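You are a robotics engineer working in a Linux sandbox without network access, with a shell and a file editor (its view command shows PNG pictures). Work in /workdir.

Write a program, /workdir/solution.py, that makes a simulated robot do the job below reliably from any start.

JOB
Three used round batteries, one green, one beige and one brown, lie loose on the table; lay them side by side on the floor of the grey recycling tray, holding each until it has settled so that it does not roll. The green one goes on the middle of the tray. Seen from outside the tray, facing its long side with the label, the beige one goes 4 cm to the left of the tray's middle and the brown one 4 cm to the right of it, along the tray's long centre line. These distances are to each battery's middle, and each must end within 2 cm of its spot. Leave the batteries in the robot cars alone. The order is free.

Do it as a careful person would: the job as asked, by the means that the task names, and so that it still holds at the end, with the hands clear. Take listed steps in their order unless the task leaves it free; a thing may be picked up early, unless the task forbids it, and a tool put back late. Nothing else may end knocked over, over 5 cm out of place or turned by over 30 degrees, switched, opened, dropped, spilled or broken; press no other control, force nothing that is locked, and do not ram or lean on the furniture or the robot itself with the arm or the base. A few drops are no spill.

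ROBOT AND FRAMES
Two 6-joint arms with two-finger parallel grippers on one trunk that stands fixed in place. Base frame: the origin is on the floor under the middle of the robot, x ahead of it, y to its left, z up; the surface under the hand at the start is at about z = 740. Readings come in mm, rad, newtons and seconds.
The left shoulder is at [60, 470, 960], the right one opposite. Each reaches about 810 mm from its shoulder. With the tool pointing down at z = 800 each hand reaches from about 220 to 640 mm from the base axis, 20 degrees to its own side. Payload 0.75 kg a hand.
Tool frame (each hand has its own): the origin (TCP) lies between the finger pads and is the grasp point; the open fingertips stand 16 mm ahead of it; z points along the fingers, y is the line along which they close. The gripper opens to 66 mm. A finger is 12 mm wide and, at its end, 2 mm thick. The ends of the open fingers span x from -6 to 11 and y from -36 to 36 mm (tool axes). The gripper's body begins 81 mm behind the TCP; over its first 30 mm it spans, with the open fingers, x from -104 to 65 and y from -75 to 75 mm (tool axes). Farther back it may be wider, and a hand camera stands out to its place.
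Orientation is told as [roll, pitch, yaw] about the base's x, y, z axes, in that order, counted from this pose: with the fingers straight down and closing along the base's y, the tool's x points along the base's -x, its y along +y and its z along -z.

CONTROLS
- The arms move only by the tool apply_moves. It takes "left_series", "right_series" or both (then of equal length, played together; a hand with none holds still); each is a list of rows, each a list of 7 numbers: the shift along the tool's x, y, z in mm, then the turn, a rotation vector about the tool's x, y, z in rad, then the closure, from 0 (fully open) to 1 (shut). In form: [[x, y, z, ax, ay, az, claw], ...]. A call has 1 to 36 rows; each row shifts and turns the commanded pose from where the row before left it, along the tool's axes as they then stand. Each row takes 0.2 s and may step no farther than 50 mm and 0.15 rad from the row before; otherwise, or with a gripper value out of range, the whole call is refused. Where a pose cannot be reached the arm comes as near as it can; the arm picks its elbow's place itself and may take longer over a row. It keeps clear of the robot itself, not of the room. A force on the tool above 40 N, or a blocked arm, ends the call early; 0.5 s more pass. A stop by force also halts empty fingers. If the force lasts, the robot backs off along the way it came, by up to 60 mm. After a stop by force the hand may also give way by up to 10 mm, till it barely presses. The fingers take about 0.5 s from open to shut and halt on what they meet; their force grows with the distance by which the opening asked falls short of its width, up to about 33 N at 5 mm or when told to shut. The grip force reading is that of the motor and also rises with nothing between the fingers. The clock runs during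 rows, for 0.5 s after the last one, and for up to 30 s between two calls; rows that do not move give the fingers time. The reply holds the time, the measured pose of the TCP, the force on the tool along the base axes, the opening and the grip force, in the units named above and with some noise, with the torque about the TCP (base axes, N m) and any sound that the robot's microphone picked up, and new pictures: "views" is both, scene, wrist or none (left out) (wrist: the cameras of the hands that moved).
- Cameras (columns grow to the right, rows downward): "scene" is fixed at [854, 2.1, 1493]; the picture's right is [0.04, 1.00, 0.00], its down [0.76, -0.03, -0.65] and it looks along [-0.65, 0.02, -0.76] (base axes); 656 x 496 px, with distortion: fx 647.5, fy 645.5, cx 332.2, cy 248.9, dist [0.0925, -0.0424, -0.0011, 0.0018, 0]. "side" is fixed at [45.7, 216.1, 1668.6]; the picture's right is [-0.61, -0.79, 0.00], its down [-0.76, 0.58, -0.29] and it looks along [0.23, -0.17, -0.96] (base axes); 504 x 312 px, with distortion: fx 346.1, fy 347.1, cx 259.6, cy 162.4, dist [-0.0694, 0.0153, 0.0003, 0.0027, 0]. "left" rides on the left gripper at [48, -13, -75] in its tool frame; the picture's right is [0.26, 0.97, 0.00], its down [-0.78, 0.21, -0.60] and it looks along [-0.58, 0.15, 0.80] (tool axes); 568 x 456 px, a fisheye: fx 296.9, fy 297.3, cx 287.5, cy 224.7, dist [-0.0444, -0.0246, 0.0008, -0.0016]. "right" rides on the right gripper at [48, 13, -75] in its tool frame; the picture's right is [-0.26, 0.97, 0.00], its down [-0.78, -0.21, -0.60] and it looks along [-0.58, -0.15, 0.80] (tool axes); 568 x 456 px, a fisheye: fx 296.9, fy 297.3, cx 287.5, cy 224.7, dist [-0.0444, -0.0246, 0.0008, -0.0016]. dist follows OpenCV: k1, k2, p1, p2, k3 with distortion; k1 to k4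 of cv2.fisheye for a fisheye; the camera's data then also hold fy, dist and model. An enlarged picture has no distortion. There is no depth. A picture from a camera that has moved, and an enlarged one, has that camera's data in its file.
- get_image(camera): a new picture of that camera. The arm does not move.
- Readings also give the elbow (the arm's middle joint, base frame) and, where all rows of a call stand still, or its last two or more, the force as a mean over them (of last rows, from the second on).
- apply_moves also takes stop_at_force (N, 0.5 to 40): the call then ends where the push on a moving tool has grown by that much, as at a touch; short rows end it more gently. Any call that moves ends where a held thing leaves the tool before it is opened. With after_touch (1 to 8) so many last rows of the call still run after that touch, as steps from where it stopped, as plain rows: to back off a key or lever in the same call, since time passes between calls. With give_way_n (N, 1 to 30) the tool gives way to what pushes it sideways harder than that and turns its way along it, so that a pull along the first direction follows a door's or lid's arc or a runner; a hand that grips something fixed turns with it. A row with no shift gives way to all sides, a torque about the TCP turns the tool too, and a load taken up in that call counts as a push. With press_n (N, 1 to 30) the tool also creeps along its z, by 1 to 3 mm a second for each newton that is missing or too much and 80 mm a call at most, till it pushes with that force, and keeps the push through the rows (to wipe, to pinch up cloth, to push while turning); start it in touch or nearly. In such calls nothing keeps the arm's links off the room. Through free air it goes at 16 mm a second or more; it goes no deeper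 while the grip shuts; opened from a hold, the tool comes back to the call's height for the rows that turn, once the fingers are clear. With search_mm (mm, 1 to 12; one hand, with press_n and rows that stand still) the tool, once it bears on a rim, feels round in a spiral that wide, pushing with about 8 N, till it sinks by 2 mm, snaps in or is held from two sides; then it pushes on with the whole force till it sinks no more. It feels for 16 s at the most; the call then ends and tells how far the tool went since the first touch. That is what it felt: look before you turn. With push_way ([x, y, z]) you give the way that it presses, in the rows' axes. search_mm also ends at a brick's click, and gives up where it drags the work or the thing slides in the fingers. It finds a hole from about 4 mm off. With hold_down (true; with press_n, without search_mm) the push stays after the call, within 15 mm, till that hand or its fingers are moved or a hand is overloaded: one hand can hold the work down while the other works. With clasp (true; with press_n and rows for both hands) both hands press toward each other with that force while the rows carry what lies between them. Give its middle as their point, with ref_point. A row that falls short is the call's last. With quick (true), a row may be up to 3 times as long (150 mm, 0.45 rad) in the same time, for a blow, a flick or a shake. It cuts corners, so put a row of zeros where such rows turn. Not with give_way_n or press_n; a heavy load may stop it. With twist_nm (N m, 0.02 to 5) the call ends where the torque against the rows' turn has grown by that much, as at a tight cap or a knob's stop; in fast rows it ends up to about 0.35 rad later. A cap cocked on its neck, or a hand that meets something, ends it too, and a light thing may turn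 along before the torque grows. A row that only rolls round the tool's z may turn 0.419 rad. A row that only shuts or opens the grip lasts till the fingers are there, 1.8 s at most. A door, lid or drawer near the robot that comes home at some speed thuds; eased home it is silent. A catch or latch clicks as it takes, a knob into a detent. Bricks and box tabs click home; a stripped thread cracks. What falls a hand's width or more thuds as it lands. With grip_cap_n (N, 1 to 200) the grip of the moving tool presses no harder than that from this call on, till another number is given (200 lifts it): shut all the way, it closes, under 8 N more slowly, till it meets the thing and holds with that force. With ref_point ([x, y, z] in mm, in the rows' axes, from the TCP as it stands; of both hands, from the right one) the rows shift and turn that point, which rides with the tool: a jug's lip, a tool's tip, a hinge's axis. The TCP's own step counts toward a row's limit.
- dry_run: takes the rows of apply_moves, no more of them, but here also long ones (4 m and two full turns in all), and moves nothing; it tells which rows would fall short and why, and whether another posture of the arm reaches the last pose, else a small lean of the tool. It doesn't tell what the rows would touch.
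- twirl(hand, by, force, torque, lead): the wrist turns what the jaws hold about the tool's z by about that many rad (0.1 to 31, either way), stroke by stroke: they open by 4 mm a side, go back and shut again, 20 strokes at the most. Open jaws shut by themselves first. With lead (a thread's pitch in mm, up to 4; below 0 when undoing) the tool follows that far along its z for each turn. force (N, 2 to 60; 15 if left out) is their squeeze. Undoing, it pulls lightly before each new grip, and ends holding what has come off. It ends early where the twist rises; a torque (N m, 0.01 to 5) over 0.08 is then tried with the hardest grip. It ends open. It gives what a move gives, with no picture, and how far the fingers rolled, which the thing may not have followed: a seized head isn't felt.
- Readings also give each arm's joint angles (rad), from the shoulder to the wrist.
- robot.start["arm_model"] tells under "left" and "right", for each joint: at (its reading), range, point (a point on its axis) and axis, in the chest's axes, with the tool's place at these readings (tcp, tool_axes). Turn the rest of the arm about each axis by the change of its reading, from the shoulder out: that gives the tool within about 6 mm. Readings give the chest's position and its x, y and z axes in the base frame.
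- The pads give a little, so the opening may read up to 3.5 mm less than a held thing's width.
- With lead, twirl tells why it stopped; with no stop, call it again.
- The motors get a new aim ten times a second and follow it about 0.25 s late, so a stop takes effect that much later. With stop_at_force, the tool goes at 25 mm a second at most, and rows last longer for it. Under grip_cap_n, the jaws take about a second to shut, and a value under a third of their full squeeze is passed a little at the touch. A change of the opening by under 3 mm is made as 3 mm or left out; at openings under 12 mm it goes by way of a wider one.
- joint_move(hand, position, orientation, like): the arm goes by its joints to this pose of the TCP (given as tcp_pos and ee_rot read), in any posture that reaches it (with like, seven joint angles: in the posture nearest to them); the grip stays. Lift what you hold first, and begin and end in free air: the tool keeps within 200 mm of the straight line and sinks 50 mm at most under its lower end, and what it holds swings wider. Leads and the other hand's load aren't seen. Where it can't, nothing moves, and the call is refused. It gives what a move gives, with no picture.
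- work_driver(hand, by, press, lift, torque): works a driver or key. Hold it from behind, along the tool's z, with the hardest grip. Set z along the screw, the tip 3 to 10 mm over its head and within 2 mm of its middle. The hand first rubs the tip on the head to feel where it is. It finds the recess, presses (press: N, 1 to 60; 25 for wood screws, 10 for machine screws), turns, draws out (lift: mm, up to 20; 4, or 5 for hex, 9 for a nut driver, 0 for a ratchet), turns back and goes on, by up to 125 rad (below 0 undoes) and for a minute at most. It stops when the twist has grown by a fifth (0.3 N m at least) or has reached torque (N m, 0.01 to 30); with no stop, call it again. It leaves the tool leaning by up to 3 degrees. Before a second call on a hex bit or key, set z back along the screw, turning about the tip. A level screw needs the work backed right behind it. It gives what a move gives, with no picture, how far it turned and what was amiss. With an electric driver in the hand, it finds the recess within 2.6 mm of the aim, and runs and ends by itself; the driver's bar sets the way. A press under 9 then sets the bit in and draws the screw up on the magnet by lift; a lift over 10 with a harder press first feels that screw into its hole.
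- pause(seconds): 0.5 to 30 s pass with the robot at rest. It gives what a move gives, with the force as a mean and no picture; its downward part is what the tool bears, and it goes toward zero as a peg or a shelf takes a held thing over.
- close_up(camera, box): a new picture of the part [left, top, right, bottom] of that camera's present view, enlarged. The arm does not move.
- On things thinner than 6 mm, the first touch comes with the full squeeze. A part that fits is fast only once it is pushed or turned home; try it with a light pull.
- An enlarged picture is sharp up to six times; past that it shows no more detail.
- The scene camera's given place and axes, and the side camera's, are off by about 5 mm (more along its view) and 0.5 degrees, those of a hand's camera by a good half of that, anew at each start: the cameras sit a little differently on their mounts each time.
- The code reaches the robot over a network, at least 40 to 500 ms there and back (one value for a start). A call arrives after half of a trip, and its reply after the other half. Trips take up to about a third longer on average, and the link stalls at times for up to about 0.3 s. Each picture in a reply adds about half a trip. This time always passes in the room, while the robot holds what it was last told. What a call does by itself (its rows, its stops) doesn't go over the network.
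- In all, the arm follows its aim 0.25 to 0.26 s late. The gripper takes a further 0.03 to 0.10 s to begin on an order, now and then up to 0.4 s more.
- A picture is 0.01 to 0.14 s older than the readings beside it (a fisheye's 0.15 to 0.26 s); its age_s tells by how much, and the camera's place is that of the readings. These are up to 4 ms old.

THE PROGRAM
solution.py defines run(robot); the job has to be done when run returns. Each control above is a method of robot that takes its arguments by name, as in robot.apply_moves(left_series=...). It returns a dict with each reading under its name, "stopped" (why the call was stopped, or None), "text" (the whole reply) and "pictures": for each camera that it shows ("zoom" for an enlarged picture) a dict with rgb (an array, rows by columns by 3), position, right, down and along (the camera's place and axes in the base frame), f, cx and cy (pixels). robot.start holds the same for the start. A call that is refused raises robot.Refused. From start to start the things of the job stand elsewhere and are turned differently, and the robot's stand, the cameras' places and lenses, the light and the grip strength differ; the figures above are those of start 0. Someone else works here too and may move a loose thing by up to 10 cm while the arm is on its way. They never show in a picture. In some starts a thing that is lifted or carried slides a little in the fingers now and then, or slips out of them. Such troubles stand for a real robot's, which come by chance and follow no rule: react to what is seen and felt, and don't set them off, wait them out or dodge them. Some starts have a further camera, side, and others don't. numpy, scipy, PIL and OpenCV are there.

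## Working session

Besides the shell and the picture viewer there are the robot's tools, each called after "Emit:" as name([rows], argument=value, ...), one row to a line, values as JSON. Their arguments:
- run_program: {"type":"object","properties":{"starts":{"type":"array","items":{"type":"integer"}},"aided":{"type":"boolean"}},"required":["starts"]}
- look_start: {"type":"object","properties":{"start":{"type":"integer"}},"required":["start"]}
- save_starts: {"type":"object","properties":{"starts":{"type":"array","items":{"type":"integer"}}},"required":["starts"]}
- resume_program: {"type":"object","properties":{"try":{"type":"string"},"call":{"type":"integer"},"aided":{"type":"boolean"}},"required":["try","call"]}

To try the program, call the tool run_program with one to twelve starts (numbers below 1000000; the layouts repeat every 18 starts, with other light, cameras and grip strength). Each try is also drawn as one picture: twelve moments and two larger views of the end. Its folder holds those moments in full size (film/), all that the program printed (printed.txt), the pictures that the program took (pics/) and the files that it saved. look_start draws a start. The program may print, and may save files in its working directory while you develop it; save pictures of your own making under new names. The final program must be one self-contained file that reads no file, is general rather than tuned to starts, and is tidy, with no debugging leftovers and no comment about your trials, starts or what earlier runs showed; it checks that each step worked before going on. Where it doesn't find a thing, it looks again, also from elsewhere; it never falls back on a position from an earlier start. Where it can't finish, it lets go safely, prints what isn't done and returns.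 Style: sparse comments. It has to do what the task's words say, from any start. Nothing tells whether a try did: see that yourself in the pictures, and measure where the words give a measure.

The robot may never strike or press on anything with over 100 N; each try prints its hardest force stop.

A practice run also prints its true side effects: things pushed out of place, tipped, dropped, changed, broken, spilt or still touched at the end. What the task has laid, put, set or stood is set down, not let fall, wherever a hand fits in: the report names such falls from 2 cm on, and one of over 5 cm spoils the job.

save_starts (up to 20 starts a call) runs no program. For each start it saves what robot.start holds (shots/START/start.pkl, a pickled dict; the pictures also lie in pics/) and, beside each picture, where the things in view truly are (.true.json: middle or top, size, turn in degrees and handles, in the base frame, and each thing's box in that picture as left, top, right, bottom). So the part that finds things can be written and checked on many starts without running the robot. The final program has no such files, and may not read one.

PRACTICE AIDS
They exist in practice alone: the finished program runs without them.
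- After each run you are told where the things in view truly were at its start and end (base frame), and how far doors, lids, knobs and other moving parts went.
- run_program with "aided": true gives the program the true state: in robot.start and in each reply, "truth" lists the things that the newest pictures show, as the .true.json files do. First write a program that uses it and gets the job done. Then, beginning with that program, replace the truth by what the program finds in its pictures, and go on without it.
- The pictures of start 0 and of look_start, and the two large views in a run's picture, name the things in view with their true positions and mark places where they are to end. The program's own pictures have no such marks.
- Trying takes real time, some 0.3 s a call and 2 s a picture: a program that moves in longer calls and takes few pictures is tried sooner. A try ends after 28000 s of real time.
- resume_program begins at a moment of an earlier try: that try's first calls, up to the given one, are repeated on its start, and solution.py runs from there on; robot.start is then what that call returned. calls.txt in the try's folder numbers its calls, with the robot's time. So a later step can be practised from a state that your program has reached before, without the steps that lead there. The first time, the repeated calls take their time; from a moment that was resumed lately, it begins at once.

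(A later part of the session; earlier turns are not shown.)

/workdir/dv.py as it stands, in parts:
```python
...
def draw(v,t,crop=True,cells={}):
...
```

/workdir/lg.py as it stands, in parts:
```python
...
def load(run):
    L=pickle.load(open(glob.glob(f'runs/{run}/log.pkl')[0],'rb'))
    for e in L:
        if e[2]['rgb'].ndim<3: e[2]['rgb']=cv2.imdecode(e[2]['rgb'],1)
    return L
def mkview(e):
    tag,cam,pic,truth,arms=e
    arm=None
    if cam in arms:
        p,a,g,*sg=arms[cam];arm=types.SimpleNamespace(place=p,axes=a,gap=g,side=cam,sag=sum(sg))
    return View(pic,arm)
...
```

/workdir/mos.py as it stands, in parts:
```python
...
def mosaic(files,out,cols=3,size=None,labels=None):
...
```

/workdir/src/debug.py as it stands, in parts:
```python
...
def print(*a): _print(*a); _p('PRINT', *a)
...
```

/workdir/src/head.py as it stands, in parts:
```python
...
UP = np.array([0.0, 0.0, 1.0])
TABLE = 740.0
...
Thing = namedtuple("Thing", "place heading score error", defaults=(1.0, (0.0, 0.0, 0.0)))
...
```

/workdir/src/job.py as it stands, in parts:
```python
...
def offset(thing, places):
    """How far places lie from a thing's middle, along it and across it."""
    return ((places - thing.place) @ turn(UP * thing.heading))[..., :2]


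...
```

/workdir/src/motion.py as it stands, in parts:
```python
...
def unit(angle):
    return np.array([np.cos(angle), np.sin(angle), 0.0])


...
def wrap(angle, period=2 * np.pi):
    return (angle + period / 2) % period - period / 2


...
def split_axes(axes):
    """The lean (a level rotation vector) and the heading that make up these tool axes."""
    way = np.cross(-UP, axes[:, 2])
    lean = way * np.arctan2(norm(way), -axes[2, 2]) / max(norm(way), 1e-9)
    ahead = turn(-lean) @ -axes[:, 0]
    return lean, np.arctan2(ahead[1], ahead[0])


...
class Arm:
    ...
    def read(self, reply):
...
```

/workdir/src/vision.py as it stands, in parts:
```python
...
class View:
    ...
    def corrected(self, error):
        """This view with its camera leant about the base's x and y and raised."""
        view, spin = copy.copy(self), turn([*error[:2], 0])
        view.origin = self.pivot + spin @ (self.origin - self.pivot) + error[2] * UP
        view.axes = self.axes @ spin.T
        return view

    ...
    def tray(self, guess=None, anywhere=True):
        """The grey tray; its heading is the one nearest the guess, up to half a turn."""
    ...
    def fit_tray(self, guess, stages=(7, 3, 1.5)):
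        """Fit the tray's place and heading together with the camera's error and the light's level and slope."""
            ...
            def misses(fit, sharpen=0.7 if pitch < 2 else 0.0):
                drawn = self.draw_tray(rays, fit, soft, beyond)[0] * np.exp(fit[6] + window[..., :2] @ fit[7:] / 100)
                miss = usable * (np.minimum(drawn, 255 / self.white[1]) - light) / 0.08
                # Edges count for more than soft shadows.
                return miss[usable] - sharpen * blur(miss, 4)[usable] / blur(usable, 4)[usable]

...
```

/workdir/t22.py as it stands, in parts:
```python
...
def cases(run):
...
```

```bash
cd /workdir && export OMP_NUM_THREADS=1 OPENBLAS_NUM_THREADS=1 && cat t22.py t23.py src/debug.py build.sh ed.py && python t22.py 024_start135:8,9,10,11
```

```text
import re
from lg import *
from multiprocessing import Pool
# refit logged hand views from the logged guess; print offsets of batteries in the tray frame
exec(open('src/job.py').read().split('class Job')[0])
def cases(run):
    L=load(run);g=None;out=[]
    for ln in open(f'runs/{run}/debug.txt'):
        m=re.search(r"'tray': '\[(.*?)\] (-?\d+)d",ln)
        if m and 'survey' in ln and g is None: g=Thing(np.r_[[float(x) for x in m[1].split()],TABLE],np.radians(int(m[2])))
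        m=re.search(r'#(\d+) tray (None|\[(.*?)\] (-?\d+)d s([\d.]+))',ln)
        if m:
            out.append((run,int(m[1]),L[int(m[1])],g,m[2]))
            if m[3]: g=Thing(np.r_[[float(x) for x in m[3].split()],TABLE],np.radians(int(m[4])))
    return out
def one(c):
    run,i,e,g,old=c;v=mkview(e);t=v.tray(g,anywhere=False)
    s=f"{run} {i} {e[1]} gap{v.arm.gap:.0f} old {old:28s} new "
    if not t: return s+'None',draw(v,t,False)
    F=best(v.corrected(t.error))
    return s+f"{t.place[:2]} {np.degrees(t.heading):.0f} s{t.score:.2f} {np.r_[np.degrees(t.error[:2]),t.error[2]]} "+' '.join(f"{n}{offset(t,c.place)}" for n,c in F.items() if c.score>0.5 and norm(offset(t,c.place))<80),draw(v,t,False,F)
if __name__=='__main__':
    run,*sel=sys.argv[1].split(':');C=cases(run)
    with Pool(2) as p: R=p.map(one,C)
    print('\n'.join(r[0] for r in R))
    if sel:
        k=[j for j,c in enumerate(C) if str(c[1]) in sel[0].split(',')];mosaic([R[j][1] for j in k],'/tmp/a.png',4,labels=[str(C[j][1]) for j in k])
from t22 import *
import lg
src=open('src/vision.py').read()
src=src.replace("        return Thing(np.r_[fit[:2], TABLE], fit[2], score","        self.dbg=locals()\n        return Thing(np.r_[fit[:2], TABLE], fit[2], score")
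g=dict(globals());exec(src,g);lg.View=g['View']
ims=[];lab=[]
for a in sys.argv[1:]:
    run,sel=a.split(':')
    for c in cases(run):
        if str(c[1]) in sel.split(','):
            v=lg.mkview(c[2]);t=v.fit_tray(v.fit_tray(c[3],stages=(7,)));d=types.SimpleNamespace(**v.dbg)
            print(c[1],t.place[:2],'shown %.2f inside %.2f border %.2f gain %.2f'%(d.shown,d.inside,d.match[d.border&~d.beyond].sum()/d.border.sum(),d.fit[6]),np.r_[np.degrees(t.error[:2]),t.error[2]],'%.2f'%t.score)
            m=v.draw_tray(d.rays,d.fit,d.soft,d.beyond)[0]*np.exp(d.fit[6])
            im=np.hstack([np.dstack([d.light*d.clear,d.light*d.clear,d.light*d.usable]),np.dstack([m]*3),np.dstack([d.match]*3)])
            ims.append(cv2.resize(np.clip(im*230,0,255).astype(np.uint8),None,fx=1.8,fy=1.8));lab.append(str(c[1]))
mosaic(ims,'/tmp/a.png',3,labels=lab)


import pickle as _pk, types as _ty
np.set_printoptions(precision=1, suppress=True, linewidth=200)
_LOG = []; _S = {'t': 0, 'truth': None}
_F = open('debug.txt', 'w'); _print = print
def _p(*a): _print(f"[{_S['t']:.0f}]", *a, file=_F, flush=True)
def print(*a): _print(*a); _p('PRINT', *a)
def _th(t): return None if t is None else f"{t.place[:2]} {np.degrees(t.heading):.0f}d s{t.score:.2f}"
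def _wrap(cls, name, before=None, after=None):
    f = getattr(cls, name)
    def g(self, *a, **k):
        if before: before(self, *a, **k)
        r = f(self, *a, **k)
        if after: after(self, r, *a, **k)
        return r
    setattr(cls, name, g)
def _read(self, reply):
    _S['t'] = reply.get('t', 0)
    [_p('  TEXT', l) for l in reply['text'].split('\n') if any(w in l for w in ('short', 'sound', 'heard', 'thud', 'left the', 'stopped'))]
    _S.setdefault('tr', []).append('%.1f/%.0f' % (reply[self.side + '_tcp_pos'][2] % 100, reply.get(self.side + '_mean force', reply[self.side + '_force'])[2]))
_wrap(Arm, 'read', _read)
def _look(self, camera):
    r = self.robot.get_image(camera=camera); a = self.arms.get(camera); _S['truth'] = r.get('truth')
    _LOG.append((f"{_S['t']:.0f}", camera, r['pictures'][camera], r.get('truth'), {s: (a.place, a.axes, a.gap, a.sag) for s, a in self.arms.items()}))
    return View(r['pictures'][camera], a)
Job.look = _look
_wrap(Job, 'survey', None, lambda s, r: _p('survey', {n: _th(t) for n, t in s.known.items()}, s.laid))
_wrap(Job, 'search', lambda s: _p('SEARCH'))
_wrap(Job, 'forget', lambda s, n: n in s.known and _p('FORGET', n, _th(s.known[n])))
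_wrap(View, 'label_vote', None, lambda s, r, t: _p('vote', s.arm and s.arm.side, f'{r:.2f}', np.round([s.wall(t, 1), s.wall(t, -1)], 2).tolist(), _th(t)))
def _ang(R): return np.degrees(split_axes(R)[0][:2]), round(np.degrees(split_axes(R)[1]))
_wrap(Job, 'choose', None, lambda s, r: _p('PLAN', r and (r.name, r.arm.side, round(float(r.cost), 1), round(np.degrees(PITCHES[r.pitch])), *_ang(r.pick), *_ang(r.put), _th(r.relay), round(r.grip.skew, 2), r.grip.shift[:2], r.grip.opening, round(float(r.grip.cost), 1))))
_wrap(Job, 'pick', lambda s, p: _p('  GRIP', round(p.grip.skew, 2), p.grip.shift[:2], p.grip.opening, round(float(p.grip.cost), 1), 'room %.1f' % s.finger_room(p.name, p.grip)))
_wrap(Arm, 'can_follow', None, lambda s, r, p: r or _p('CANNOT', s.side, [q[0] for q in p]))
_wrap(Job, 'sight_tray', None, lambda s, r, v: _p(f'  #{len(_LOG)-1} tray', _th(r), r and np.r_[np.degrees(r.error[:2]), r.error[2]]))
def _gl(s, r, arm):
    _p(f'  #{len(_LOG)-1} at', arm.place, 'err', arm.place - arm.aim[0], f'gap {arm.gap:.0f} sag {arm.sag:.1f}', {n: _th(t) + f' off{offset(t, arm.place)}' for n, t in r.items() if norm(t.place - arm.place) < 140}, s.laid or '')
_wrap(Job, 'glance', None, _gl)
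_wrap(Arm, 'feel_down', lambda s: _S.update(tr=_S['tr'][-1:]), lambda s, r: _p('  touch', s.place, f'gap {s.gap:.1f}', len(_S['tr']), ' '.join(_S['tr'][-5:])))
_wrap(Arm, 'ease_off', lambda s: _S.update(tr=[]), lambda s, r: _p('  eased', s.place, len(_S['tr']), ' '.join(_S['tr'][-3:])))
_wrap(Arm, 'grip', None, lambda s, r, o, *a, **k: o == 0 and _p('  shut', s.place, f'gap {s.gap:.1f}'))
_run = run
def run(robot):
    if 'arm_model' not in robot.start or 'scene' not in robot.start['pictures']:
        base = _pk.load(open('/workdir/shots/10/start.pkl', 'rb')); r = robot.pause(seconds=0.5)
        robot.start.update({k: v for k, v in r.items() if k != 'pictures'}); robot.start['arm_model'] = base['arm_model']; robot.start.setdefault('chest position', base['chest position'])
        robot.start['pictures'] = {c: robot.get_image(camera=c)['pictures'][c] for c in base['pictures']}
    try: _run(robot)
    finally:
        for e in _LOG: e[2]['rgb'] = cv2.imencode('.png', e[2]['rgb'])[1]
        _pk.dump(_LOG, open('log.pkl', 'wb'))
cd /workdir; { cat src/head.py src/motion.py; printf '\n\n'; cat src/vision.py src/job.py; [ "$1" = final ] || cat src/debug.py; } > solution.py; python -m pyflakes solution.py 2>/dev/null; python -c "import ast;ast.parse(open('solution.py').read())"
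def sub(path,old,new):
    path='src/'+path+'.py';s=open(path).read();assert s.count(old)==1,(path,old,s.count(old));open(path,'w').write(s.replace(old,new))
def between(path,start,end,new):
    path='src/'+path+'.py';s=open(path).read();assert s.count(start)==1,(path,start,s.count(start))
    i=s.index(start);j=len(s) if end is None else s.index(end,i+len(start));open(path,'w').write(s[:i]+new+s[j:])
024_start135 8 left gap13 old [345.  148.5] 109d s0.78     new [345.2 149. ] -71 s0.79 [2.3 0.4 3.4] 
024_start135 9 left gap13 old [348.1 137. ] 107d s0.79     new [348.1 137.1] 107 s0.79 [-1.1  0.9  2. ] 
024_start135 10 left gap13 old [342.4 156.5] 108d s0.81     new [341.5 158.8] 108 s0.81 [4.6 2.  5.5] 
024_start135 11 left gap13 old [348.9 136.4] 107d s0.79     new [348.9 136.3] 107 s0.79 [-1.4  0.7  2.1] 
024_start135 12 left gap13 old [341.5 158.2] 108d s0.80     new [341.5 158. ] 108 s0.80 [4.3 1.9 5.3] 
024_start135 13 left gap13 old [349.  136.5] 107d s0.80     new [349.  136.4] 107 s0.80 [-1.5  0.5  2.1] 
024_start135 25 left gap13 old [342.7 154.3] 108d s0.80     new [342.7 154.4] 108 s0.80 [3.6 1.5 4.5] 
024_start135 26 left gap13 old [348.7 136.9] 107d s0.80     new [348.6 136.8] 107 s0.80 [-1.1  0.6  2. ] 
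024_start135 27 left gap13 old [340.9 159.3] 108d s0.80     new [340.5 160.4] 108 s0.80 [5.  1.9 5.7] 
024_start135 28 left gap13 old [348.9 136.6] 107d s0.80     new [348.9 136.6] 107 s0.80 [-1.4  0.5  2.1] 
024_start135 29 left gap13 old [341.2 158.5] 108d s0.80     new [341.1 158.8] 108 s0.79 [4.6 1.8 5.3] 
024_start135 30 left gap13 old [349.1 136.6] 107d s0.80     new [349.1 136.6] 107 s0.80 [-1.3  0.5  2. ] 
024_start135 38 left gap13 old [340.8 158.7] 108d s0.81     new [341.6 156.6] 108 s0.81 [4.3 1.8 5.3] 
024_start135 39 left gap13 old [348.9 136.1] 107d s0.81     new [349.1 136.2] 107 s0.80 [-1.5  0.6  1.8] 
024_start135 40 left gap13 old [341.6 157.1] 108d s0.80     new [341.3 157.7] 108 s0.80 [4.4 1.9 5.4] 
024_start135 41 left gap13 old [348.8 135.7] 107d s0.81     new [348.8 135.7] 107 s0.81 [-1.9  0.7  2.1] 
024_start135 42 left gap13 old [346.3 142.6] 108d s0.80     new [346.4 142.4] 108 s0.80 [0.8 0.8 2.4] 
024_start135 43 left gap13 old [347.1 139.6] 108d s0.79     new [347.  139.8] 108 s0.79 [0.1 0.9 2. ] 
024_start135 44 left gap66 old [348.9 137.3] 108d s0.84     new [348.9 137.4] 108 s0.84 [-0.8  0.3  3.8] beige[-33.2  -2.4]
024_start135 45 left gap66 old [348.9 137.7] 108d s0.84     new [348.9 137.6] 108 s0.84 [-0.7  0.3  3.7] beige[-33.4  -2.4]
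024_start135 64 left gap66 old [348.8 138.5] 107d s0.84     new [348.8 138.4] 107 s0.85 [-0.2  0.2  4.6] beige[-33.6  -2.4]
024_start135 65 left gap66 old [348.9 138.8] 107d s0.85     new [348.8 138.7] 107 s0.85 [-0.1  0.1  4.5] beige[-33.6  -2.4]
024_start135 68 left gap66 old [346.7 139.8] 107d s0.84     new [346.7 139.8] 107 s0.84 [-0.2  1.1  0.3] beige[-34.1  -6.4]
024_start135 69 left gap66 old [346.7 140. ] 107d s0.85     new [346.6 139.8] 107 s0.85 [-0.3  1.1  0.3] beige[-34.2  -6.5]
024_start135 88 left gap13 old [350.1 135.8] 106d s0.74     new [349.9 135.8] 106 s0.74 [-1.1  0.4  0.5] beige[-33.6  -0.6]
024_start135 89 left gap66 old [352.9 137. ] 107d s0.82     new [353.2 137.4] 107 s0.82 [-0.4 -0.8  2.5] green[-0.2 -3.1] beige[-33.7  -2.5]
024_start135 90 left gap66 old [351.2 140. ] 107d s0.82     new [350.9 141.8] 106 s0.82 [ 1.  -0.2  2. ] green[-2.6 -3.5] beige[-36.   -3.1]
024_start135 91 left gap66 old [350.5 136.2] 107d s0.82     new [350.8 136.3] 107 s0.82 [-0.8  0.2  2. ] green[ 0.1 -3.8] beige[-33.3  -2.9]
024_start135 92 left gap66 old [351.  136.2] 107d s0.83     new [350.  136.3] 107 s0.82 [-0.7  0.6  2.1] green[ 0.1 -4. ] beige[-33.2  -3.1]
024_start135 95 left gap66 old [348.1 139.2] 106d s0.78     new [348.1 139.1] 107 s0.78 [-0.2  1.9  3. ] green[ 0.1 -6.4]
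024_start135 96 left gap66 old [348.1 139.2] 106d s0.79     new [348.1 139.2] 106 s0.79 [-0.1  2.   3. ] green[ 0.1 -6.4]
024_start135 102 left gap66 old None                         new None
024_start135 103 left gap66 old None                         new None
024_start135 118 left gap13 old [353.6 137.6] 107d s0.70     new [354.3 137.6] 107 s0.70 [-0.1  0.4 -0.2] beige[-36.   -0.4]
024_start135 119 left gap66 old [353.8 135.6] 108d s0.77     new [353.8 135.6] 108 s0.77 [-1.1  0.8 -0.2] green[-0.  -3.1] brown[39.6 -7.5] beige[-34.5  -1.7]
024_start135 120 left gap66 old [353.8 135.2] 108d s0.77     new [353.8 135.4] 108 s0.77 [-1.   0.8 -0.1] green[-0.1 -3.4] brown[39.6 -7.3] beige[-34.6  -1.7]
```

View /tmp/a.png

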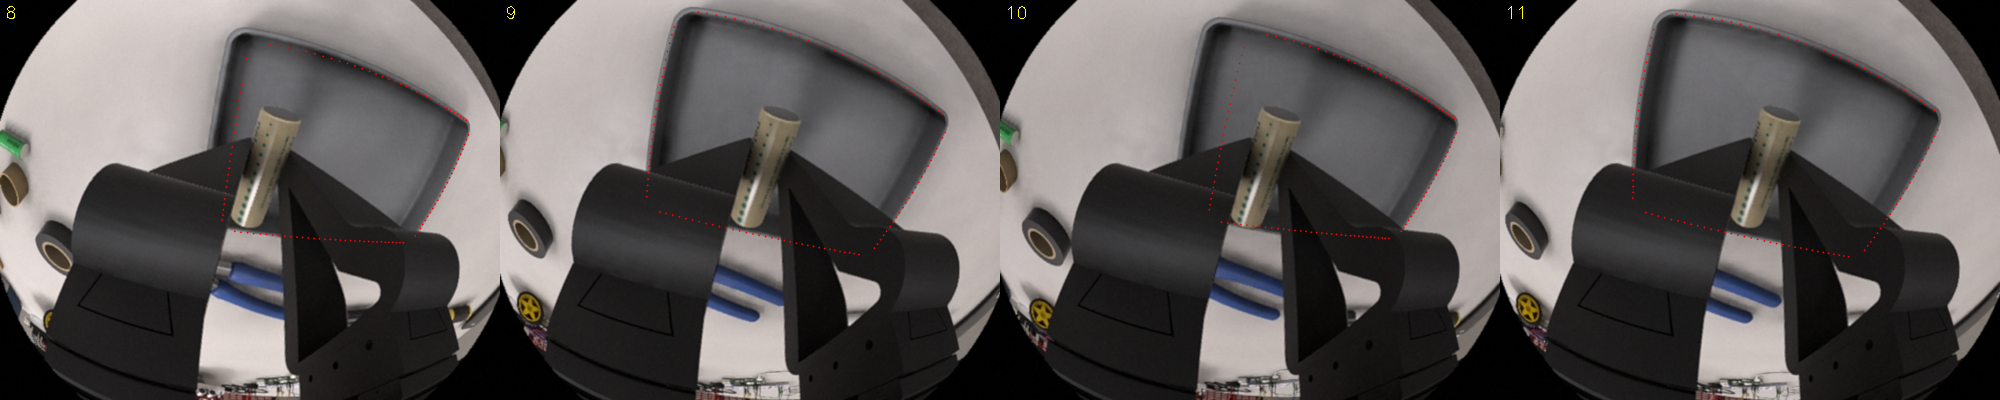

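```bash
cd /workdir && export OMP_NUM_THREADS=1 OPENBLAS_NUM_THREADS=1 && cat lg.py && python t23.py 024_start135:8,9,10 024_start133:47,53,54
```

```text
import pickle,sys,types,glob
from dv import *
def load(run):
    L=pickle.load(open(glob.glob(f'runs/{run}/log.pkl')[0],'rb'))
    for e in L:
        if e[2]['rgb'].ndim<3: e[2]['rgb']=cv2.imdecode(e[2]['rgb'],1)
    return L
def mkview(e):
    tag,cam,pic,truth,arms=e
    arm=None
    if cam in arms:
        p,a,g,*sg=arms[cam];arm=types.SimpleNamespace(place=p,axes=a,gap=g,side=cam,sag=sum(sg))
    return View(pic,arm)
if __name__=='__main__':
    ims=[];lab=[]
    for a in sys.argv[1:]:
        run,idx=a.split(':');L=load(run)
        for i in map(int,idx.split(',')):
            v=mkview(L[i]);t=v.tray();f=best(v);print(run,i,L[i][1],v.white,t and (t.place[:2],round(np.degrees(t.heading)),round(t.score,2),np.degrees(t.error[:2]),round(t.error[2])),{n:round(c.score,2) for n,c in f.items()})
            ims.append(draw(v,t,False,f));lab.append(f'{run} {i}')
    mosaic(ims,'/tmp/a.png',min(4,len(ims)),labels=lab)
8 [345.2 149. ] shown 1.00 inside 0.79 border 0.80 gain -0.05 [2.3 0.4 3.4] 0.79
9 [348.2 137.1] shown 1.00 inside 0.79 border 0.89 gain -0.03 [-1.1  0.8  2.2] 0.79
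10 [346.8 142. ] shown 1.00 inside 0.79 border 0.84 gain -0.04 [0.6 0.8 2.5] 0.79
47 [361.7  57. ] shown 1.00 inside 0.67 border 0.49 gain 0.02 [ 1.2 -1.1 -1.3] 0.55
53 [357.5  59.4] shown 1.00 inside 0.70 border 0.51 gain -0.01 [-0.7 -1.8  0.7] 0.59
54 [355.2  54.4] shown 1.00 inside 0.77 border 0.54 gain 0.02 [-2.3 -3.   3.8] 0.70
```

View /tmp/a.png

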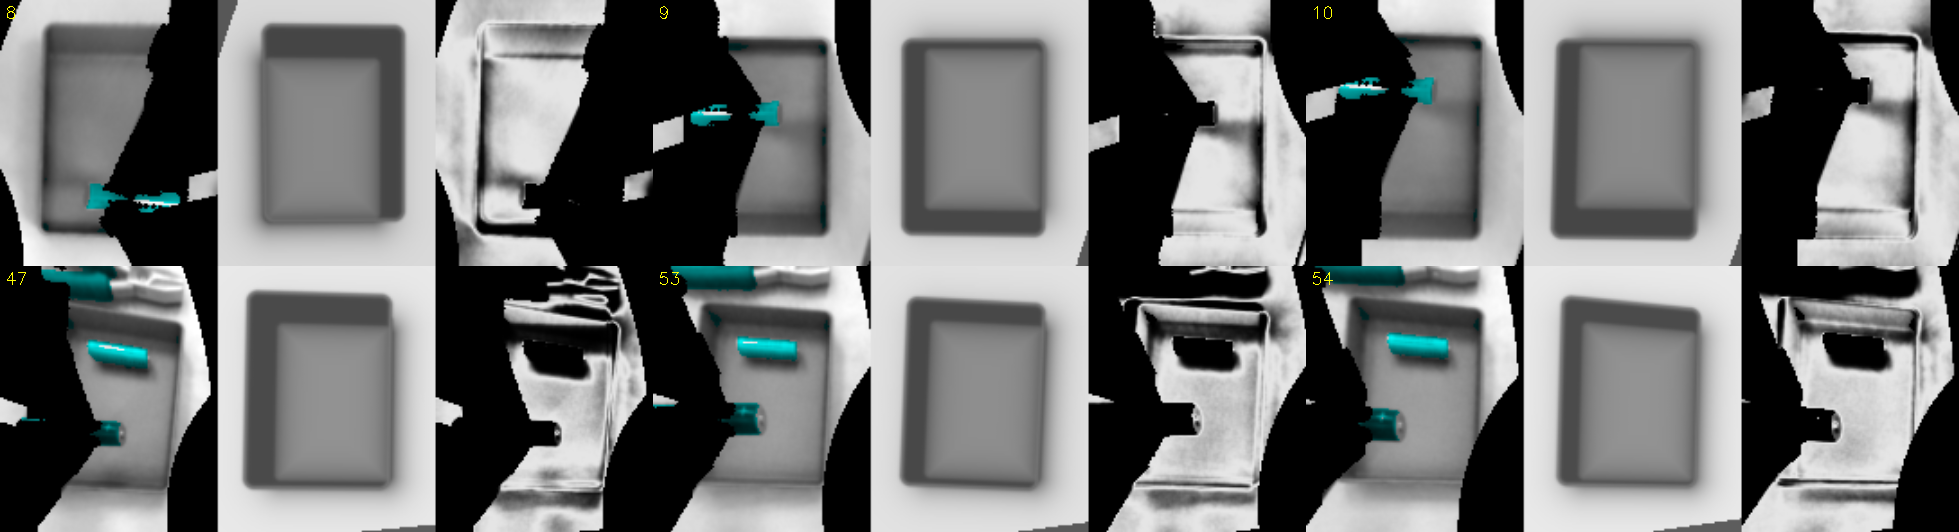

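```bash
cd /workdir && cat t17.py t19.py; cat dv.py; ls runs | tr '\n' ' '; ls runs/024_start135 runs/024_start135/pics | head -30
```

```text
import sys,re
from lg import *
from multiprocessing import Pool
exec(open('src/job.py').read().split('class Job')[0])
T={1:((349,39,-172),(346,38),(391,43),(309,31)),3:((352,-23,15),(348,-23),(306,-24),(386,-12)),4:((388,109,-176),(390,109),(431,115),(347,107)),5:((349,18,-9),(348,23),(308,26),(386,16)),6:((343,120,157),(341,113),(380,101),(306,132)),7:((365,60,173),(357,60),(406,56),(318,58)),12:((326,72,-6),(321,67),(288,73),(369,68)),15:((308,138,-163),(302,136),(341,150),(272,125)),16:((389,106,-166),(391,107),(427,115),(352,101)),17:((338,2,40),(344,9),(307,-26),(372,33))}
T={f'019_start{s}':(v,0) for s,v in T.items()}
T['020_start19']=(((350,34,-172),(343,43),(384,50),(311,44)),60);T['020_start23']=(((348,18,-9),(345,21),(313,30),(386,9)),66);T['020_start20']=(((290,32,-105),(288,35),(297,75),(279,-6)),50);T['020_start25']=(((365,58,173),(369,59),(405,54),(316,65)),31)
import os
if not os.path.exists('/tmp/t17.pkl'):
    D=[]
    for run,(tr,first) in T.items():
        L=load(run);last=-9
        for m in re.finditer(r'#(\d+) tray \[(.*?)\] (-?\d+)d',open(f'runs/{run}/debug.txt').read()):
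            i=int(m[1])
            if i<first or (i==last+1 and L[i][4][L[i][1]][2]>60 and L[last][4][L[last][1]][2]>60): continue
            last=i;D.append((run,i,L[i],tr,Thing(np.r_[[float(x) for x in m[2].split()],TABLE],np.radians(int(m[3])))))
    pickle.dump([d[:4]+(tuple(d[4]),) for d in D],open('/tmp/t17.pkl','wb'))
D=pickle.load(open('/tmp/t17.pkl','rb'))
def one(d):
    run,i,e,tr,g=d;v=mkview(e);g=Thing(*g);t=v.tray(g._replace(place=g.place+[3,-3,0]),anywhere=False)
    if not t: return (run,i,e[4][e[1]][2],np.nan,np.nan,0,0)
    F=best(v.corrected(t.error));true=Thing(np.r_[tr[0][:2],TABLE],np.radians(tr[0][2]));errs=[]
    for n,p in zip(('green','beige','brown'),tr[1:]):
        if n in F and F[n].score>0.6:
            x=offset(t,F[n].place)-offset(true,np.r_[p,0])
            if norm(x)<14: errs.append(turn(UP*t.heading)@np.r_[x,0])
    if not errs: return (run,i,e[4][e[1]][2],np.inf,np.inf,t.score,t.error[2])
    x=np.mean(errs,0);h=level(-v.arm.axes[:,0]);return (run,i,e[4][e[1]][2],x@h,x@np.cross(UP,h),t.score,t.error[2])
def report(tag):
    with Pool(2) as p: R=p.map(one,D)
    for nm,sel in (('carry',lambda r:r[2]<30),('hover',lambda r:r[2]>30)):
        A=np.array([r[3:] for r in R if sel(r)]);ok=np.isfinite(A[:,0])
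        print(tag,nm,f"n{ok.sum()} lost{np.isnan(A[:,0]).sum()} mean {A[ok,:2].mean(0)} sd {A[ok,:2].std(0)} max {norm(A[ok,:2],axis=1).max():.1f} score {A[:,2].mean():.2f} min {A[:,2].min():.2f} dz {A[:,3].mean():.1f}")
    return R
if __name__=='__main__':
    src=open('src/vision.py').read()
    for var in sys.argv[1:] or ['']:
        s=src
        for ch in filter(None,var.split(';;')):
            a,b=ch.split('=>');assert a in s,a;s=s.replace(a,b)
        import lg;g=dict(globals());exec(s,g);lg.View=g['View'];R=report(var[-50:])
        print('   ',[(r[0][9:],r[1],round(r[3],1),round(r[4],1)) for r in sorted([r for r in R if np.isfinite(r[3])],key=lambda r:-np.hypot(r[3],r[4]))[:4]].__repr__().replace('np.float64',''))
from t17 import *
u=lambda d:np.array([np.cos(np.radians(d)),np.sin(np.radians(d))])
vv=lambda s:np.array([float(x) for x in s.split()])
C=[]
for run,((t,*B),first) in T.items():
    if first: continue
    R={}
    for seg in open(f'runs/{run}/debug.txt').read().split('PLAN ')[1:]:
        m=re.match(r"\('(\w+)', '(\w+)', \S+, (-?\d+), array\(.*?\), (-?\d+), array\(.*?\), (-?\d+), None",seg)
        if not m or 'shut' not in seg: continue
        n,arm,p,h0,h1=m.groups();h0=int(h0);h1=int(h1);pre,post=seg.split('shut',1)
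        if 'eased' not in post: continue
        mm=re.search(r"at \[(.*?)\].*'%s': '\[(.*?)\] (-?\d+)d"%n,pre.strip().split('\n')[-2]);off=(vv(mm[2])-vv(re.match(r' \[(.*?)\]',post)[1])[:2])@u(h0)
        k={'green':0,'beige':-40,'brown':40}[n];e=np.array(B[['green','beige','brown'].index(n)])-(np.array(t[:2])+k*u(t[2]))
        i=int(re.findall(r'#(\d+) tray \[',post.split('touch')[0])[-1]);implied=vv(re.search(r'eased \[(.*?)\]',post)[1])[:2]+off*u(h1)-e
        R[n]=([d for d in D if d[0]==run and d[1]==i][0],k,implied,h1)
    C+=R.values()
def f(c):
    (run,i,e,tr,g),k,implied,h=c;g=Thing(*g);t=mkview(e).tray(g._replace(place=g.place+[3,-3,0]),anywhere=False)
    x=(t.place+k*unit(t.heading))[:2]-implied if t else np.full(2,np.nan);return x@u(h),x@u(h+90)
src=open('src/vision.py').read();import lg
for var in sys.argv[1:]:
    s=src
    for ch in filter(None,var.split(';;')):
        a,b=ch.split('=>');assert a in s,a;s=s.replace(a,b)
    g=dict(globals());exec(s,g);lg.View=g['View']
    with Pool(2) as p: A=np.array(p.map(f,C))
    print(var[-40:],len(A),'mean',np.nanmean(A,0),'sd',np.nanstd(A,0),'worst',np.sort(norm(A,axis=1))[-5:])
from tv import *
from mos import mosaic
def draw(v,t,crop=True,cells={}):
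    im=np.ascontiguousarray(v.lens['rgb'][...,::-1]);im=cv2.resize(im,None,fx=2,fy=2,interpolation=cv2.INTER_CUBIC)
    w=v if t is None else v.corrected(t.error)
    for n,c in cells.items():
        u=w.project(c.place+np.linspace(-25,25,11)[:,None]*unit(c.heading))[0]*2+.5
        for a in u: cv2.circle(im,(int(a[0]),int(a[1])),2,(255,0,255),-1)
    if t is None: return cv2.resize(im,(500,400))
    P=np.array([[x,s*54.5,22] for x in range(-66,67,4) for s in(1,-1)]+[[s*74.5,y,22] for y in range(-46,47,4) for s in(1,-1)])
    u=w.project(t.place+P@turn(UP*t.heading).T)[0]*2+.5
    for a in u: cv2.circle(im,(int(round(a[0])),int(round(a[1]))),1 if crop else 2,(0,0,255),-1)
    if crop:
        l,tp=np.maximum(u.min(0)-50,0).astype(int);r,b=(u.max(0)+50).astype(int);im=im[tp:b,l:r]
    return cv2.resize(im,(500,400),interpolation=cv2.INTER_AREA) if im.size else np.zeros((400,500,3),np.uint8)
if __name__=='__main__':
    ims=[];lab=[]
    for a in sys.argv[1:]:
        s,c=a.split(':');v=views(int(s))[c];t0=time.time();x=v.tray();B,tr=named(truth(int(s)))
        print(a,tr['centre'],tr['yaw'],list(v.grey_patches()),x and (x.place[:2],round(np.degrees(x.heading)),round(x.score,2),np.degrees(x.error[:2]),round(x.error[2])),round(time.time()-t0,2))
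        ims.append(draw(v,x));lab.append(a)
    mosaic(ims,'/tmp/a.png',4,labels=lab)
002_start0 003_start0 004_start0 004_start9 008_start10 009_start10 010_start10 011_start0 011_start14 011_start8 012_start0 013_start10 013_start13 013_start14 013_start8 014_start10 014_start11 014_start13 014_start2 015_start10 016_start10 017_start10 018_start10 019_start1 019_start12 019_start15 019_start16 019_start17 019_start3 019_start4 019_start5 019_start6 019_start7 020_start19 020_start20 020_start23 020_start25 021_start108 021_start110 021_start116 021_start117 021_start118 021_start119 021_start121 021_start122 022_start118 022_start123 022_start126 022_start128 022_start131 022_start136 023_start118 023_start123 023_start126 023_start128 023_start131 023_start136 024_start127 024_start129 024_start130 024_start132 024_start133 024_start135 024_start137 024_start138 024_start139 024_start140 024_start142 024_start143 runs/024_start135:
calls.txt
debug.txt
film
film.png
log.pkl
pics
printed.txt
solution.py

runs/024_start135/pics:
000_left.json
000_left.png
000_right.json
000_right.png
000_scene.json
000_scene.png
000_side.json
000_side.png
006_scene.json
006_scene.png
007_side.json
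007_side.png
011_left.json
011_left.png
018_left.json
018_left.png
020_left.json
020_left.png
023_left.json
```

```bash
cd /workdir && export OMP_NUM_THREADS=1 OPENBLAS_NUM_THREADS=1 && cat > t25.py <<'EOF'
from t22 import *
import os,lg,time
P='/tmp/t25.pkl'
if not os.path.exists(P):
    D=[]
    for run in sorted(os.listdir('runs')):
        if run[:3] not in('020','021','023','024') or not os.path.exists(f'runs/{run}/log.pkl'): continue
        last=None
        for c in cases(run):
            a=c[2][4][c[2][1]]
            if last is not None and norm(a[0]-last)<4: continue
            last=a[0]
            e=list(c[2]);e[2]=dict(e[2]);e[2]['rgb']=cv2.imencode('.png',e[2]['rgb'])[1]
            D.append((c[0],c[1],e,tuple(c[3]),c[4]))
    pickle.dump(D,open(P,'wb'))
D=pickle.load(open(P,'rb'))
def view(d):
    e=list(d[2]);e[2]=dict(e[2]);e[2]['rgb']=cv2.imdecode(e[2]['rgb'],1);return lg.mkview(e)
def use(var):
    s=open('src/vision.py').read()
    for ch in filter(None,var.split(';;')):
        a,b=ch.split('=>');assert a in s,a;s=s.replace(a,b)
    g=dict(globals());exec(s,g);lg.View=g['View']
if __name__=='__main__':
    print(len(D),sum(d[2][4][d[2][1]][2]<30 for d in D),sum(d[4]=='None' for d in D))
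    v=view(D[3]);t0=time.time();v.tray(Thing(*D[3][3]),anywhere=False);print(time.time()-t0)
    for st in ((7,),(3,),(1.5,)):
        t0=time.time();v.fit_tray(Thing(*D[3][3]),st);print(st,time.time()-t0)
EOF
python t25.py
```

```text
319 195 18
0.848175048828125
(7,) 0.019447803497314453
(3,) 0.05337190628051758
(1.5,) 0.1853947639465332
```

```bash
cd /workdir && export OMP_NUM_THREADS=1 OPENBLAS_NUM_THREADS=1 && cat > t26.py <<'EOF'
from t25 import *
use("np.r_[guess.place[:2], guess.heading, np.zeros(6)]=>np.r_[guess.place[:2], guess.heading, guess.error, np.zeros(3)];;        return Thing(np.r_[fit[:2], TABLE], fit[2], score=>        self.dbg=locals()\n        return Thing(np.r_[fit[:2], TABLE], fit[2], score")
def parts(v):
    d=types.SimpleNamespace(**v.dbg);m=d.misses(d.fit);M=np.zeros(d.light.shape);M[d.usable]=np.log1p(m**2/1.5)
    band=d.usable&(abs(d.body)<6)
    return dict(inside=d.inside,around=d.around,shown=d.shown,obj=M[d.usable].mean(),band=M[band].mean() if band.any() else 9,nband=band.sum(),bm=d.match[band].mean() if band.any() else 0)
def leant(v,t,err):
    a,b=v.corrected(t.error),v.corrected(err);p=t.place+11*UP;s=(p-a.origin)@a.axes.T@b.axes
    return t._replace(place=np.r_[(b.origin+s*(p[2]-b.origin[2])/s[2])[:2],TABLE],error=err)
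def one(d):
    v=view(d);g=Thing(*d[3]);R=[]
    starts=[g]+[Thing(g.place+40*unit(g.heading+w),g.heading) for w in np.arange(4)*np.pi/2]
    rough=sorted((v.fit_tray(s,(7,)) for s in starts),key=lambda f:-f.score)
    for r in rough[:3]:
        R.append(('base',v.fit_tray(r._replace(error=(0,0,0))),parts(v)))
    t=max(R,key=lambda r:r[1].score)[1]
    R.append(('again',v.fit_tray(t,(3,1.5)),parts(v)))
    for a in np.arange(4)*np.pi/2:
        R.append(('kick',v.fit_tray(leant(v,t,t.error+0.07*unit(t.heading+a)),(3,1.5)),parts(v)))
    for a in np.arange(4)*np.pi/2:
        R.append(('shift',v.fit_tray(t._replace(place=t.place+7*unit(t.heading+a)),(3,1.5)),parts(v)))
    R.append(('zero',v.fit_tray(leant(v,t,np.zeros(3)),(3,1.5)),parts(v)))
    return [(k,tuple(t),p) for k,t,p in R]
if __name__=='__main__':
    with Pool(2) as p: R=p.map(one,D,chunksize=4)
    pickle.dump(R,open('/tmp/t26.pkl','wb'))
EOF
time python t26.py
```

```text
/workdir/t26.py:6: RuntimeWarning: Mean of empty slice.
  return dict(inside=d.inside,around=d.around,shown=d.shown,obj=M[d.usable].mean(),band=M[band].mean() if band.any() else 9,nband=band.sum(),bm=d.match[band].mean() if band.any() else 0)
numpy/_core/_methods.py:144: RuntimeWarning: invalid value encountered in scalar divide
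  ret = ret.dtype.type(ret / rcount)

real	8m47.672s
user	17m22.222s
sys	0m1.741s
```

```bash
cd /workdir && export OMP_NUM_THREADS=1 OPENBLAS_NUM_THREADS=1 && cat > t27.py <<'EOF'
from t25 import *
R=pickle.load(open('/tmp/t26.pkl','rb'))
def near(d,t,ref):
    # the spot nearest the hand, in either fit
    a=d[2][4][d[2][1]][0];t=Thing(*t);ref=Thing(*ref);k=np.clip(offset(ref,a)[0],-40,40)
    h=ref.heading+wrap(t.heading-ref.heading,np.pi)
    return norm(t.place+k*unit(h)-ref.place-k*unit(ref.heading))
if __name__=='__main__':
  n=0
  for d,r in zip(D,R):
    base=max([x for x in r if x[0]=='base'],key=lambda x:x[1][2])
    ok=[x for x in r if x[1][2]>0.4]
    if not ok: print(d[0],d[1],'none',round(base[1][2],2));continue
    b=min(ok,key=lambda x:x[2]['band']);o=min(ok,key=lambda x:x[2]['obj']);s=max(ok,key=lambda x:x[2]['inside']*x[2]['around'])
    if max(near(d,base[1],b[1]),near(d,o[1],b[1]),near(d,s[1],b[1]))>4 or base[1][2]<0.6:
        n+=1
        f=lambda x:f"{x[0]:5s} d{near(d,x[1],b[1]):4.1f} s{x[1][2]:.2f} b{x[2]['band']:.2f} o{x[2]['obj']:.2f} {np.r_[np.degrees(x[1][3][:2]),x[1][3][2]]}"
        print(d[0][:3]+d[0][9:],d[1],f"g{d[2][4][d[2][1]][2]:.0f}",'|',f(base),'|',f(b),'| o',round(near(d,o[1],b[1]),1),'s',round(near(d,s[1],b[1]),1))
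  print(n)
EOF
python t27.py
```

```text
02019 13 g13 | base  d 3.6 s0.86 b0.38 o0.23 [ 0.1 -3.3  3.8] | kick  d 0.0 s0.86 b0.34 o0.23 [-0.6 -2.7  4.7] | o 4.7 s 0.3
02019 40 g66 | base  d 5.7 s0.80 b0.37 o0.19 [ 0.4 -2.2 -0.9] | shift d 0.0 s0.79 b0.26 o0.18 [-0.  -1.1 -2.5] | o 0.0 s 5.3
02023 45 g66 | base  d 7.0 s0.76 b0.25 o0.17 [-1.6 -1.4  2.3] | shift d 0.0 s0.76 b0.19 o0.16 [-0.5  0.7  0.9] | o 0.0 s 5.1
02023 58 g66 | base  d 3.3 s0.79 b0.22 o0.18 [ 0.5 -1.7  2.3] | shift d 0.0 s0.79 b0.20 o0.18 [-0.  -0.6  1.6] | o 4.6 s 4.7
021118 95 g66 | base  d 4.7 s0.83 b0.51 o0.26 [-2.3 -1.   1.7] | kick  d 0.0 s0.87 b0.37 o0.23 [-2.4 -2.   4.5] | o 0.4 s 5.9
021118 102 g66 | base  d 4.0 s0.80 b0.53 o0.23 [-0.5  1.8  2.7] | base  d 0.0 s0.74 b0.43 o0.21 [-0.6  1.5  1.8] | o 3.1 s 3.1
021118 110 g13 | base  d 4.0 s0.76 b0.22 o0.16 [ 0.6 -2.4  2.4] | kick  d 0.0 s0.75 b0.19 o0.16 [ 0.4 -1.3  1.6] | o 4.1 s 4.1
021118 111 g13 | base  d 3.9 s0.75 b0.22 o0.16 [ 0.1 -2.1  3.6] | zero  d 0.0 s0.74 b0.20 o0.17 [-0.1 -1.5  1.9] | o 4.1 s 3.7
021_start118 114 none 0.0
021_start118 117 none 0.0
021_start118 120 none 0.0
021121 8 g13 | base  d 7.3 s0.76 b0.51 o0.18 [0.1 0.7 2. ] | base  d 0.0 s0.70 b0.34 o0.15 [-1.5 -1.   1.5] | o 0.0 s 0.0
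021122 37 g13 | base  d 8.7 s0.68 b0.48 o0.28 [0.  0.5 1.2] | base  d 0.0 s0.63 b0.29 o0.24 [-0.5 -2.3 -1.1] | o 0.0 s 9.4
023118 30 g13 | base  d 1.2 s0.57 b0.41 o0.24 [ 0.3  1.3 -0.7] | shift d 0.0 s0.55 b0.37 o0.24 [ 0.5  1.1 -0. ] | o 0.1 s 1.2
023131 32 g13 | base  d 5.8 s0.79 b0.23 o0.16 [0.5 0.2 2.1] | kick  d 0.0 s0.79 b0.19 o0.17 [ 2.1 -0.6  2.9] | o 5.9 s 5.9
024127 9 g13 | base  d 5.1 s0.81 b0.33 o0.22 [ 0.3 -0.3  1.4] | base  d 0.0 s0.78 b0.24 o0.21 [ 0.3 -1.6 -0.7] | o 0.0 s 0.0
024129 31 g13 | base  d 6.0 s0.82 b0.40 o0.17 [ 1.6 -0.2  0.3] | shift d 0.0 s0.80 b0.20 o0.14 [ 3.2 -0.8 -1.1] | o 0.5 s 1.9
024129 32 g13 | base  d 5.1 s0.82 b0.40 o0.18 [1.2 0.  0.2] | base  d 0.0 s0.80 b0.23 o0.15 [ 2.7 -1.1 -1.6] | o 0.4 s 0.0
024129 33 g13 | base  d 7.6 s0.81 b0.46 o0.19 [1.5 0.4 1. ] | shift d 0.0 s0.78 b0.21 o0.14 [ 3.3 -1.  -1.1] | o 0.2 s 1.1
024133 47 g13 | base  d 0.3 s0.55 b0.67 o0.40 [ 1.  -1.2 -1. ] | kick  d 0.0 s0.55 b0.60 o0.40 [ 1.3 -0.5 -1.3] | o 0.3 s 2.5
024133 56 g13 | base  d 6.0 s0.72 b0.57 o0.34 [-3.1 -2.   3.2] | kick  d 0.0 s0.70 b0.42 o0.28 [-1.1 -4.3  3.1] | o 0.0 s 3.8
024133 67 g13 | base  d 0.1 s0.59 b0.61 o0.37 [ 0.3 -1.5 -1.1] | zero  d 0.0 s0.59 b0.54 o0.37 [-0.  -0.7 -0.7] | o 0.2 s 0.5
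024133 83 g13 | base  d 0.8 s0.59 b0.76 o0.36 [-1.9 -3.9  2.7] | kick  d 0.0 s0.60 b0.48 o0.31 [-3.1 -3.6  4.7] | o 0.0 s 2.5
024133 84 g13 | base  d 2.0 s0.56 b0.54 o0.35 [-2.2 -3.7  4.9] | shift d 0.0 s0.54 b0.51 o0.34 [-2.5 -3.4  6. ] | o 1.3 s 1.2
024133 88 g13 | base  d 0.1 s0.57 b0.72 o0.41 [ 0.3 -1.7 -2.2] | shift d 0.0 s0.56 b0.65 o0.42 [ 0.5 -1.4 -2.6] | o 0.2 s 0.8
024133 103 g13 | base  d 0.2 s0.59 b0.40 o0.34 [-2.5 -2.1  2. ] | shift d 0.0 s0.61 b0.39 o0.34 [-2.6 -2.2  1.9] | o 0.4 s 0.2
024135 10 g13 | base  d 0.0 s0.81 b0.33 o0.19 [4.6 2.  5.5] | base  d 0.0 s0.81 b0.33 o0.19 [4.6 2.  5.5] | o 18.2 s 17.5
024135 12 g13 | base  d 0.0 s0.80 b0.34 o0.19 [4.3 1.9 5.3] | base  d 0.0 s0.80 b0.34 o0.19 [4.3 1.9 5.3] | o 17.6 s 17.1
024135 25 g13 | base  d 0.0 s0.80 b0.35 o0.18 [3.6 1.5 4.5] | base  d 0.0 s0.80 b0.35 o0.18 [3.6 1.5 4.5] | o 13.2 s 12.7
024135 27 g13 | base  d 0.0 s0.80 b0.33 o0.19 [5.  1.9 5.7] | base  d 0.0 s0.80 b0.33 o0.19 [5.  1.9 5.7] | o 19.8 s 19.7
024135 29 g13 | base  d 0.0 s0.79 b0.33 o0.19 [4.6 1.8 5.3] | base  d 0.0 s0.79 b0.33 o0.19 [4.6 1.8 5.3] | o 18.2 s 17.9
024135 38 g13 | base  d 0.0 s0.81 b0.33 o0.19 [4.3 1.8 5.3] | base  d 0.0 s0.81 b0.33 o0.19 [4.3 1.8 5.3] | o 17.0 s 16.3
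024135 40 g13 | base  d 0.0 s0.80 b0.33 o0.19 [4.4 1.9 5.4] | base  d 0.0 s0.80 b0.33 o0.19 [4.4 1.9 5.4] | o 17.6 s 17.5
024135 89 g66 | base  d 4.3 s0.82 b0.18 o0.11 [-0.4 -0.8  2.5] | shift d 0.0 s0.82 b0.18 o0.11 [-1.1  0.8  1.7] | o 0.0 s 0.0
024135 102 g66 | base  d 0.2 s0.46 b0.23 o0.16 [-1.5 -1.7 -0.2] | zero  d 0.0 s0.45 b0.23 o0.16 [-1.4 -1.7 -0.2] | o 0.2 s 0.1
024138 43 g12 | base  d 8.0 s0.47 b0.38 o0.26 [-0.8 -0.8  1.1] | shift d 0.0 s0.42 b0.27 o0.24 [-1.  -1.   1.4] | o 0.0 s 14.7
024138 46 g12 | base  d 4.4 s0.52 b0.35 o0.23 [-2.8 -1.2  0.9] | shift d 0.0 s0.52 b0.34 o0.23 [-3.2 -1.5 -0.1] | o 0.0 s 0.0
024138 49 g12 | base  d 0.0 s0.59 b0.31 o0.21 [-4.3 -2.7 -0. ] | base  d 0.0 s0.59 b0.31 o0.21 [-4.3 -2.7 -0. ] | o 18.4 s 2.3
024142 8 g13 | base  d 5.3 s0.89 b0.36 o0.13 [ 0.1 -0.9  1.3] | shift d 0.0 s0.85 b0.21 o0.11 [-0.2 -2.1 -1.5] | o 0.1 s 0.1
36
```

```bash
cd /workdir && export OMP_NUM_THREADS=1 OPENBLAS_NUM_THREADS=1 && cat > t28.py <<'EOF'
from t27 import *
ims=[];lab=[]
for a in sys.argv[1:]:
    run,sel=a.split(':')
    for d,r in zip(D,R):
        if d[0]==run and str(d[1]) in sel.split(','):
            v=view(d);ok=[x for x in r if x[1][2]>0.3] or r;o=min(ok,key=lambda x:x[2]['obj']);t=Thing(*o[1])
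            print(d[1],v.arm.place,np.degrees(split_axes(v.arm.axes)[0]),t.place,round(np.degrees(t.heading)),t.score,np.degrees(t.error[:2]),t.error[2],o[2]['obj'])
            ims.append(draw(v,t,False));lab.append(f'{run} {d[1]}')
mosaic(ims,'/tmp/a.png',4,labels=lab)
EOF
python t28.py 024_start133:47,56,67,88 024_start138:43,46,49 024_start135:102 021_start118:114,117
```

```text
47 [326.5  61.7 792.2] [11.7 -1.5  0. ] [361.9  56.8 740. ] 173 0.5456750813318483 [ 0.9 -1.3] -0.9798282133159291 0.3989638977621272
56 [317.9  73.1 822.3] [11.5 -2.5  0. ] [356.8  55.5 740. ] 169 0.6965260702495517 [-1.1 -4.3] 3.080129499111275 0.28249162999754557
67 [320.3  68.4 791. ] [ 8.9 -1.5  0. ] [359.8  55.5 740. ] 175 0.6117136259015808 [-0.6 -2. ] 0.09481682733994837 0.3636838533583733
88 [320.5  72.4 808.1] [11.6 -2.2  0. ] [357.4  55.8 740. ] 175 0.5572851362829976 [ 0.1 -1.7] -1.843430088751967 0.41135205336010827
43 [365.2  80.6 792.5] [17.2 -4.8  0. ] [306.1 160.7 740. ] -14 0.4223587757571514 [-1. -1.] 1.3501618778324154 0.24070640011764924
46 [364.6  82.1 811.8] [17.3 -4.7  0. ] [311.3 146.8 740. ] -5 0.5215371034051844 [-3.2 -1.5] -0.06444949221706937 0.2308325745422591
49 [364.5  80.9 824.1] [17.1 -4.7  0. ] [301.9 138.9 740. ] 4 0.5929087039395687 [-4.9 -2.9] -2.030667290396126 0.16882746672147858
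102 [293.1  58.7 823.9] [-0.2 -0.3  0. ] [356.  132.1 740. ] 107 0.4497967381720215 [-1.3 -1.6] -0.1613098235835505 0.1607619155357445
114 [236.5 378.1 798.4] [ 4.6  8.5 -0. ] [221.6  48.3 740. ] 181 0.0 [-0. -0.] 3.4583211946316404e-05 0.1768436095798521
117 [237.7 377.2 814.9] [ 4.6  8.6 -0. ] [267.4  -7.4 740. ] 167 2.3595082118573205e-13 [-0.1 -0.1] 0.01532336924858661 0.460500054924001
```

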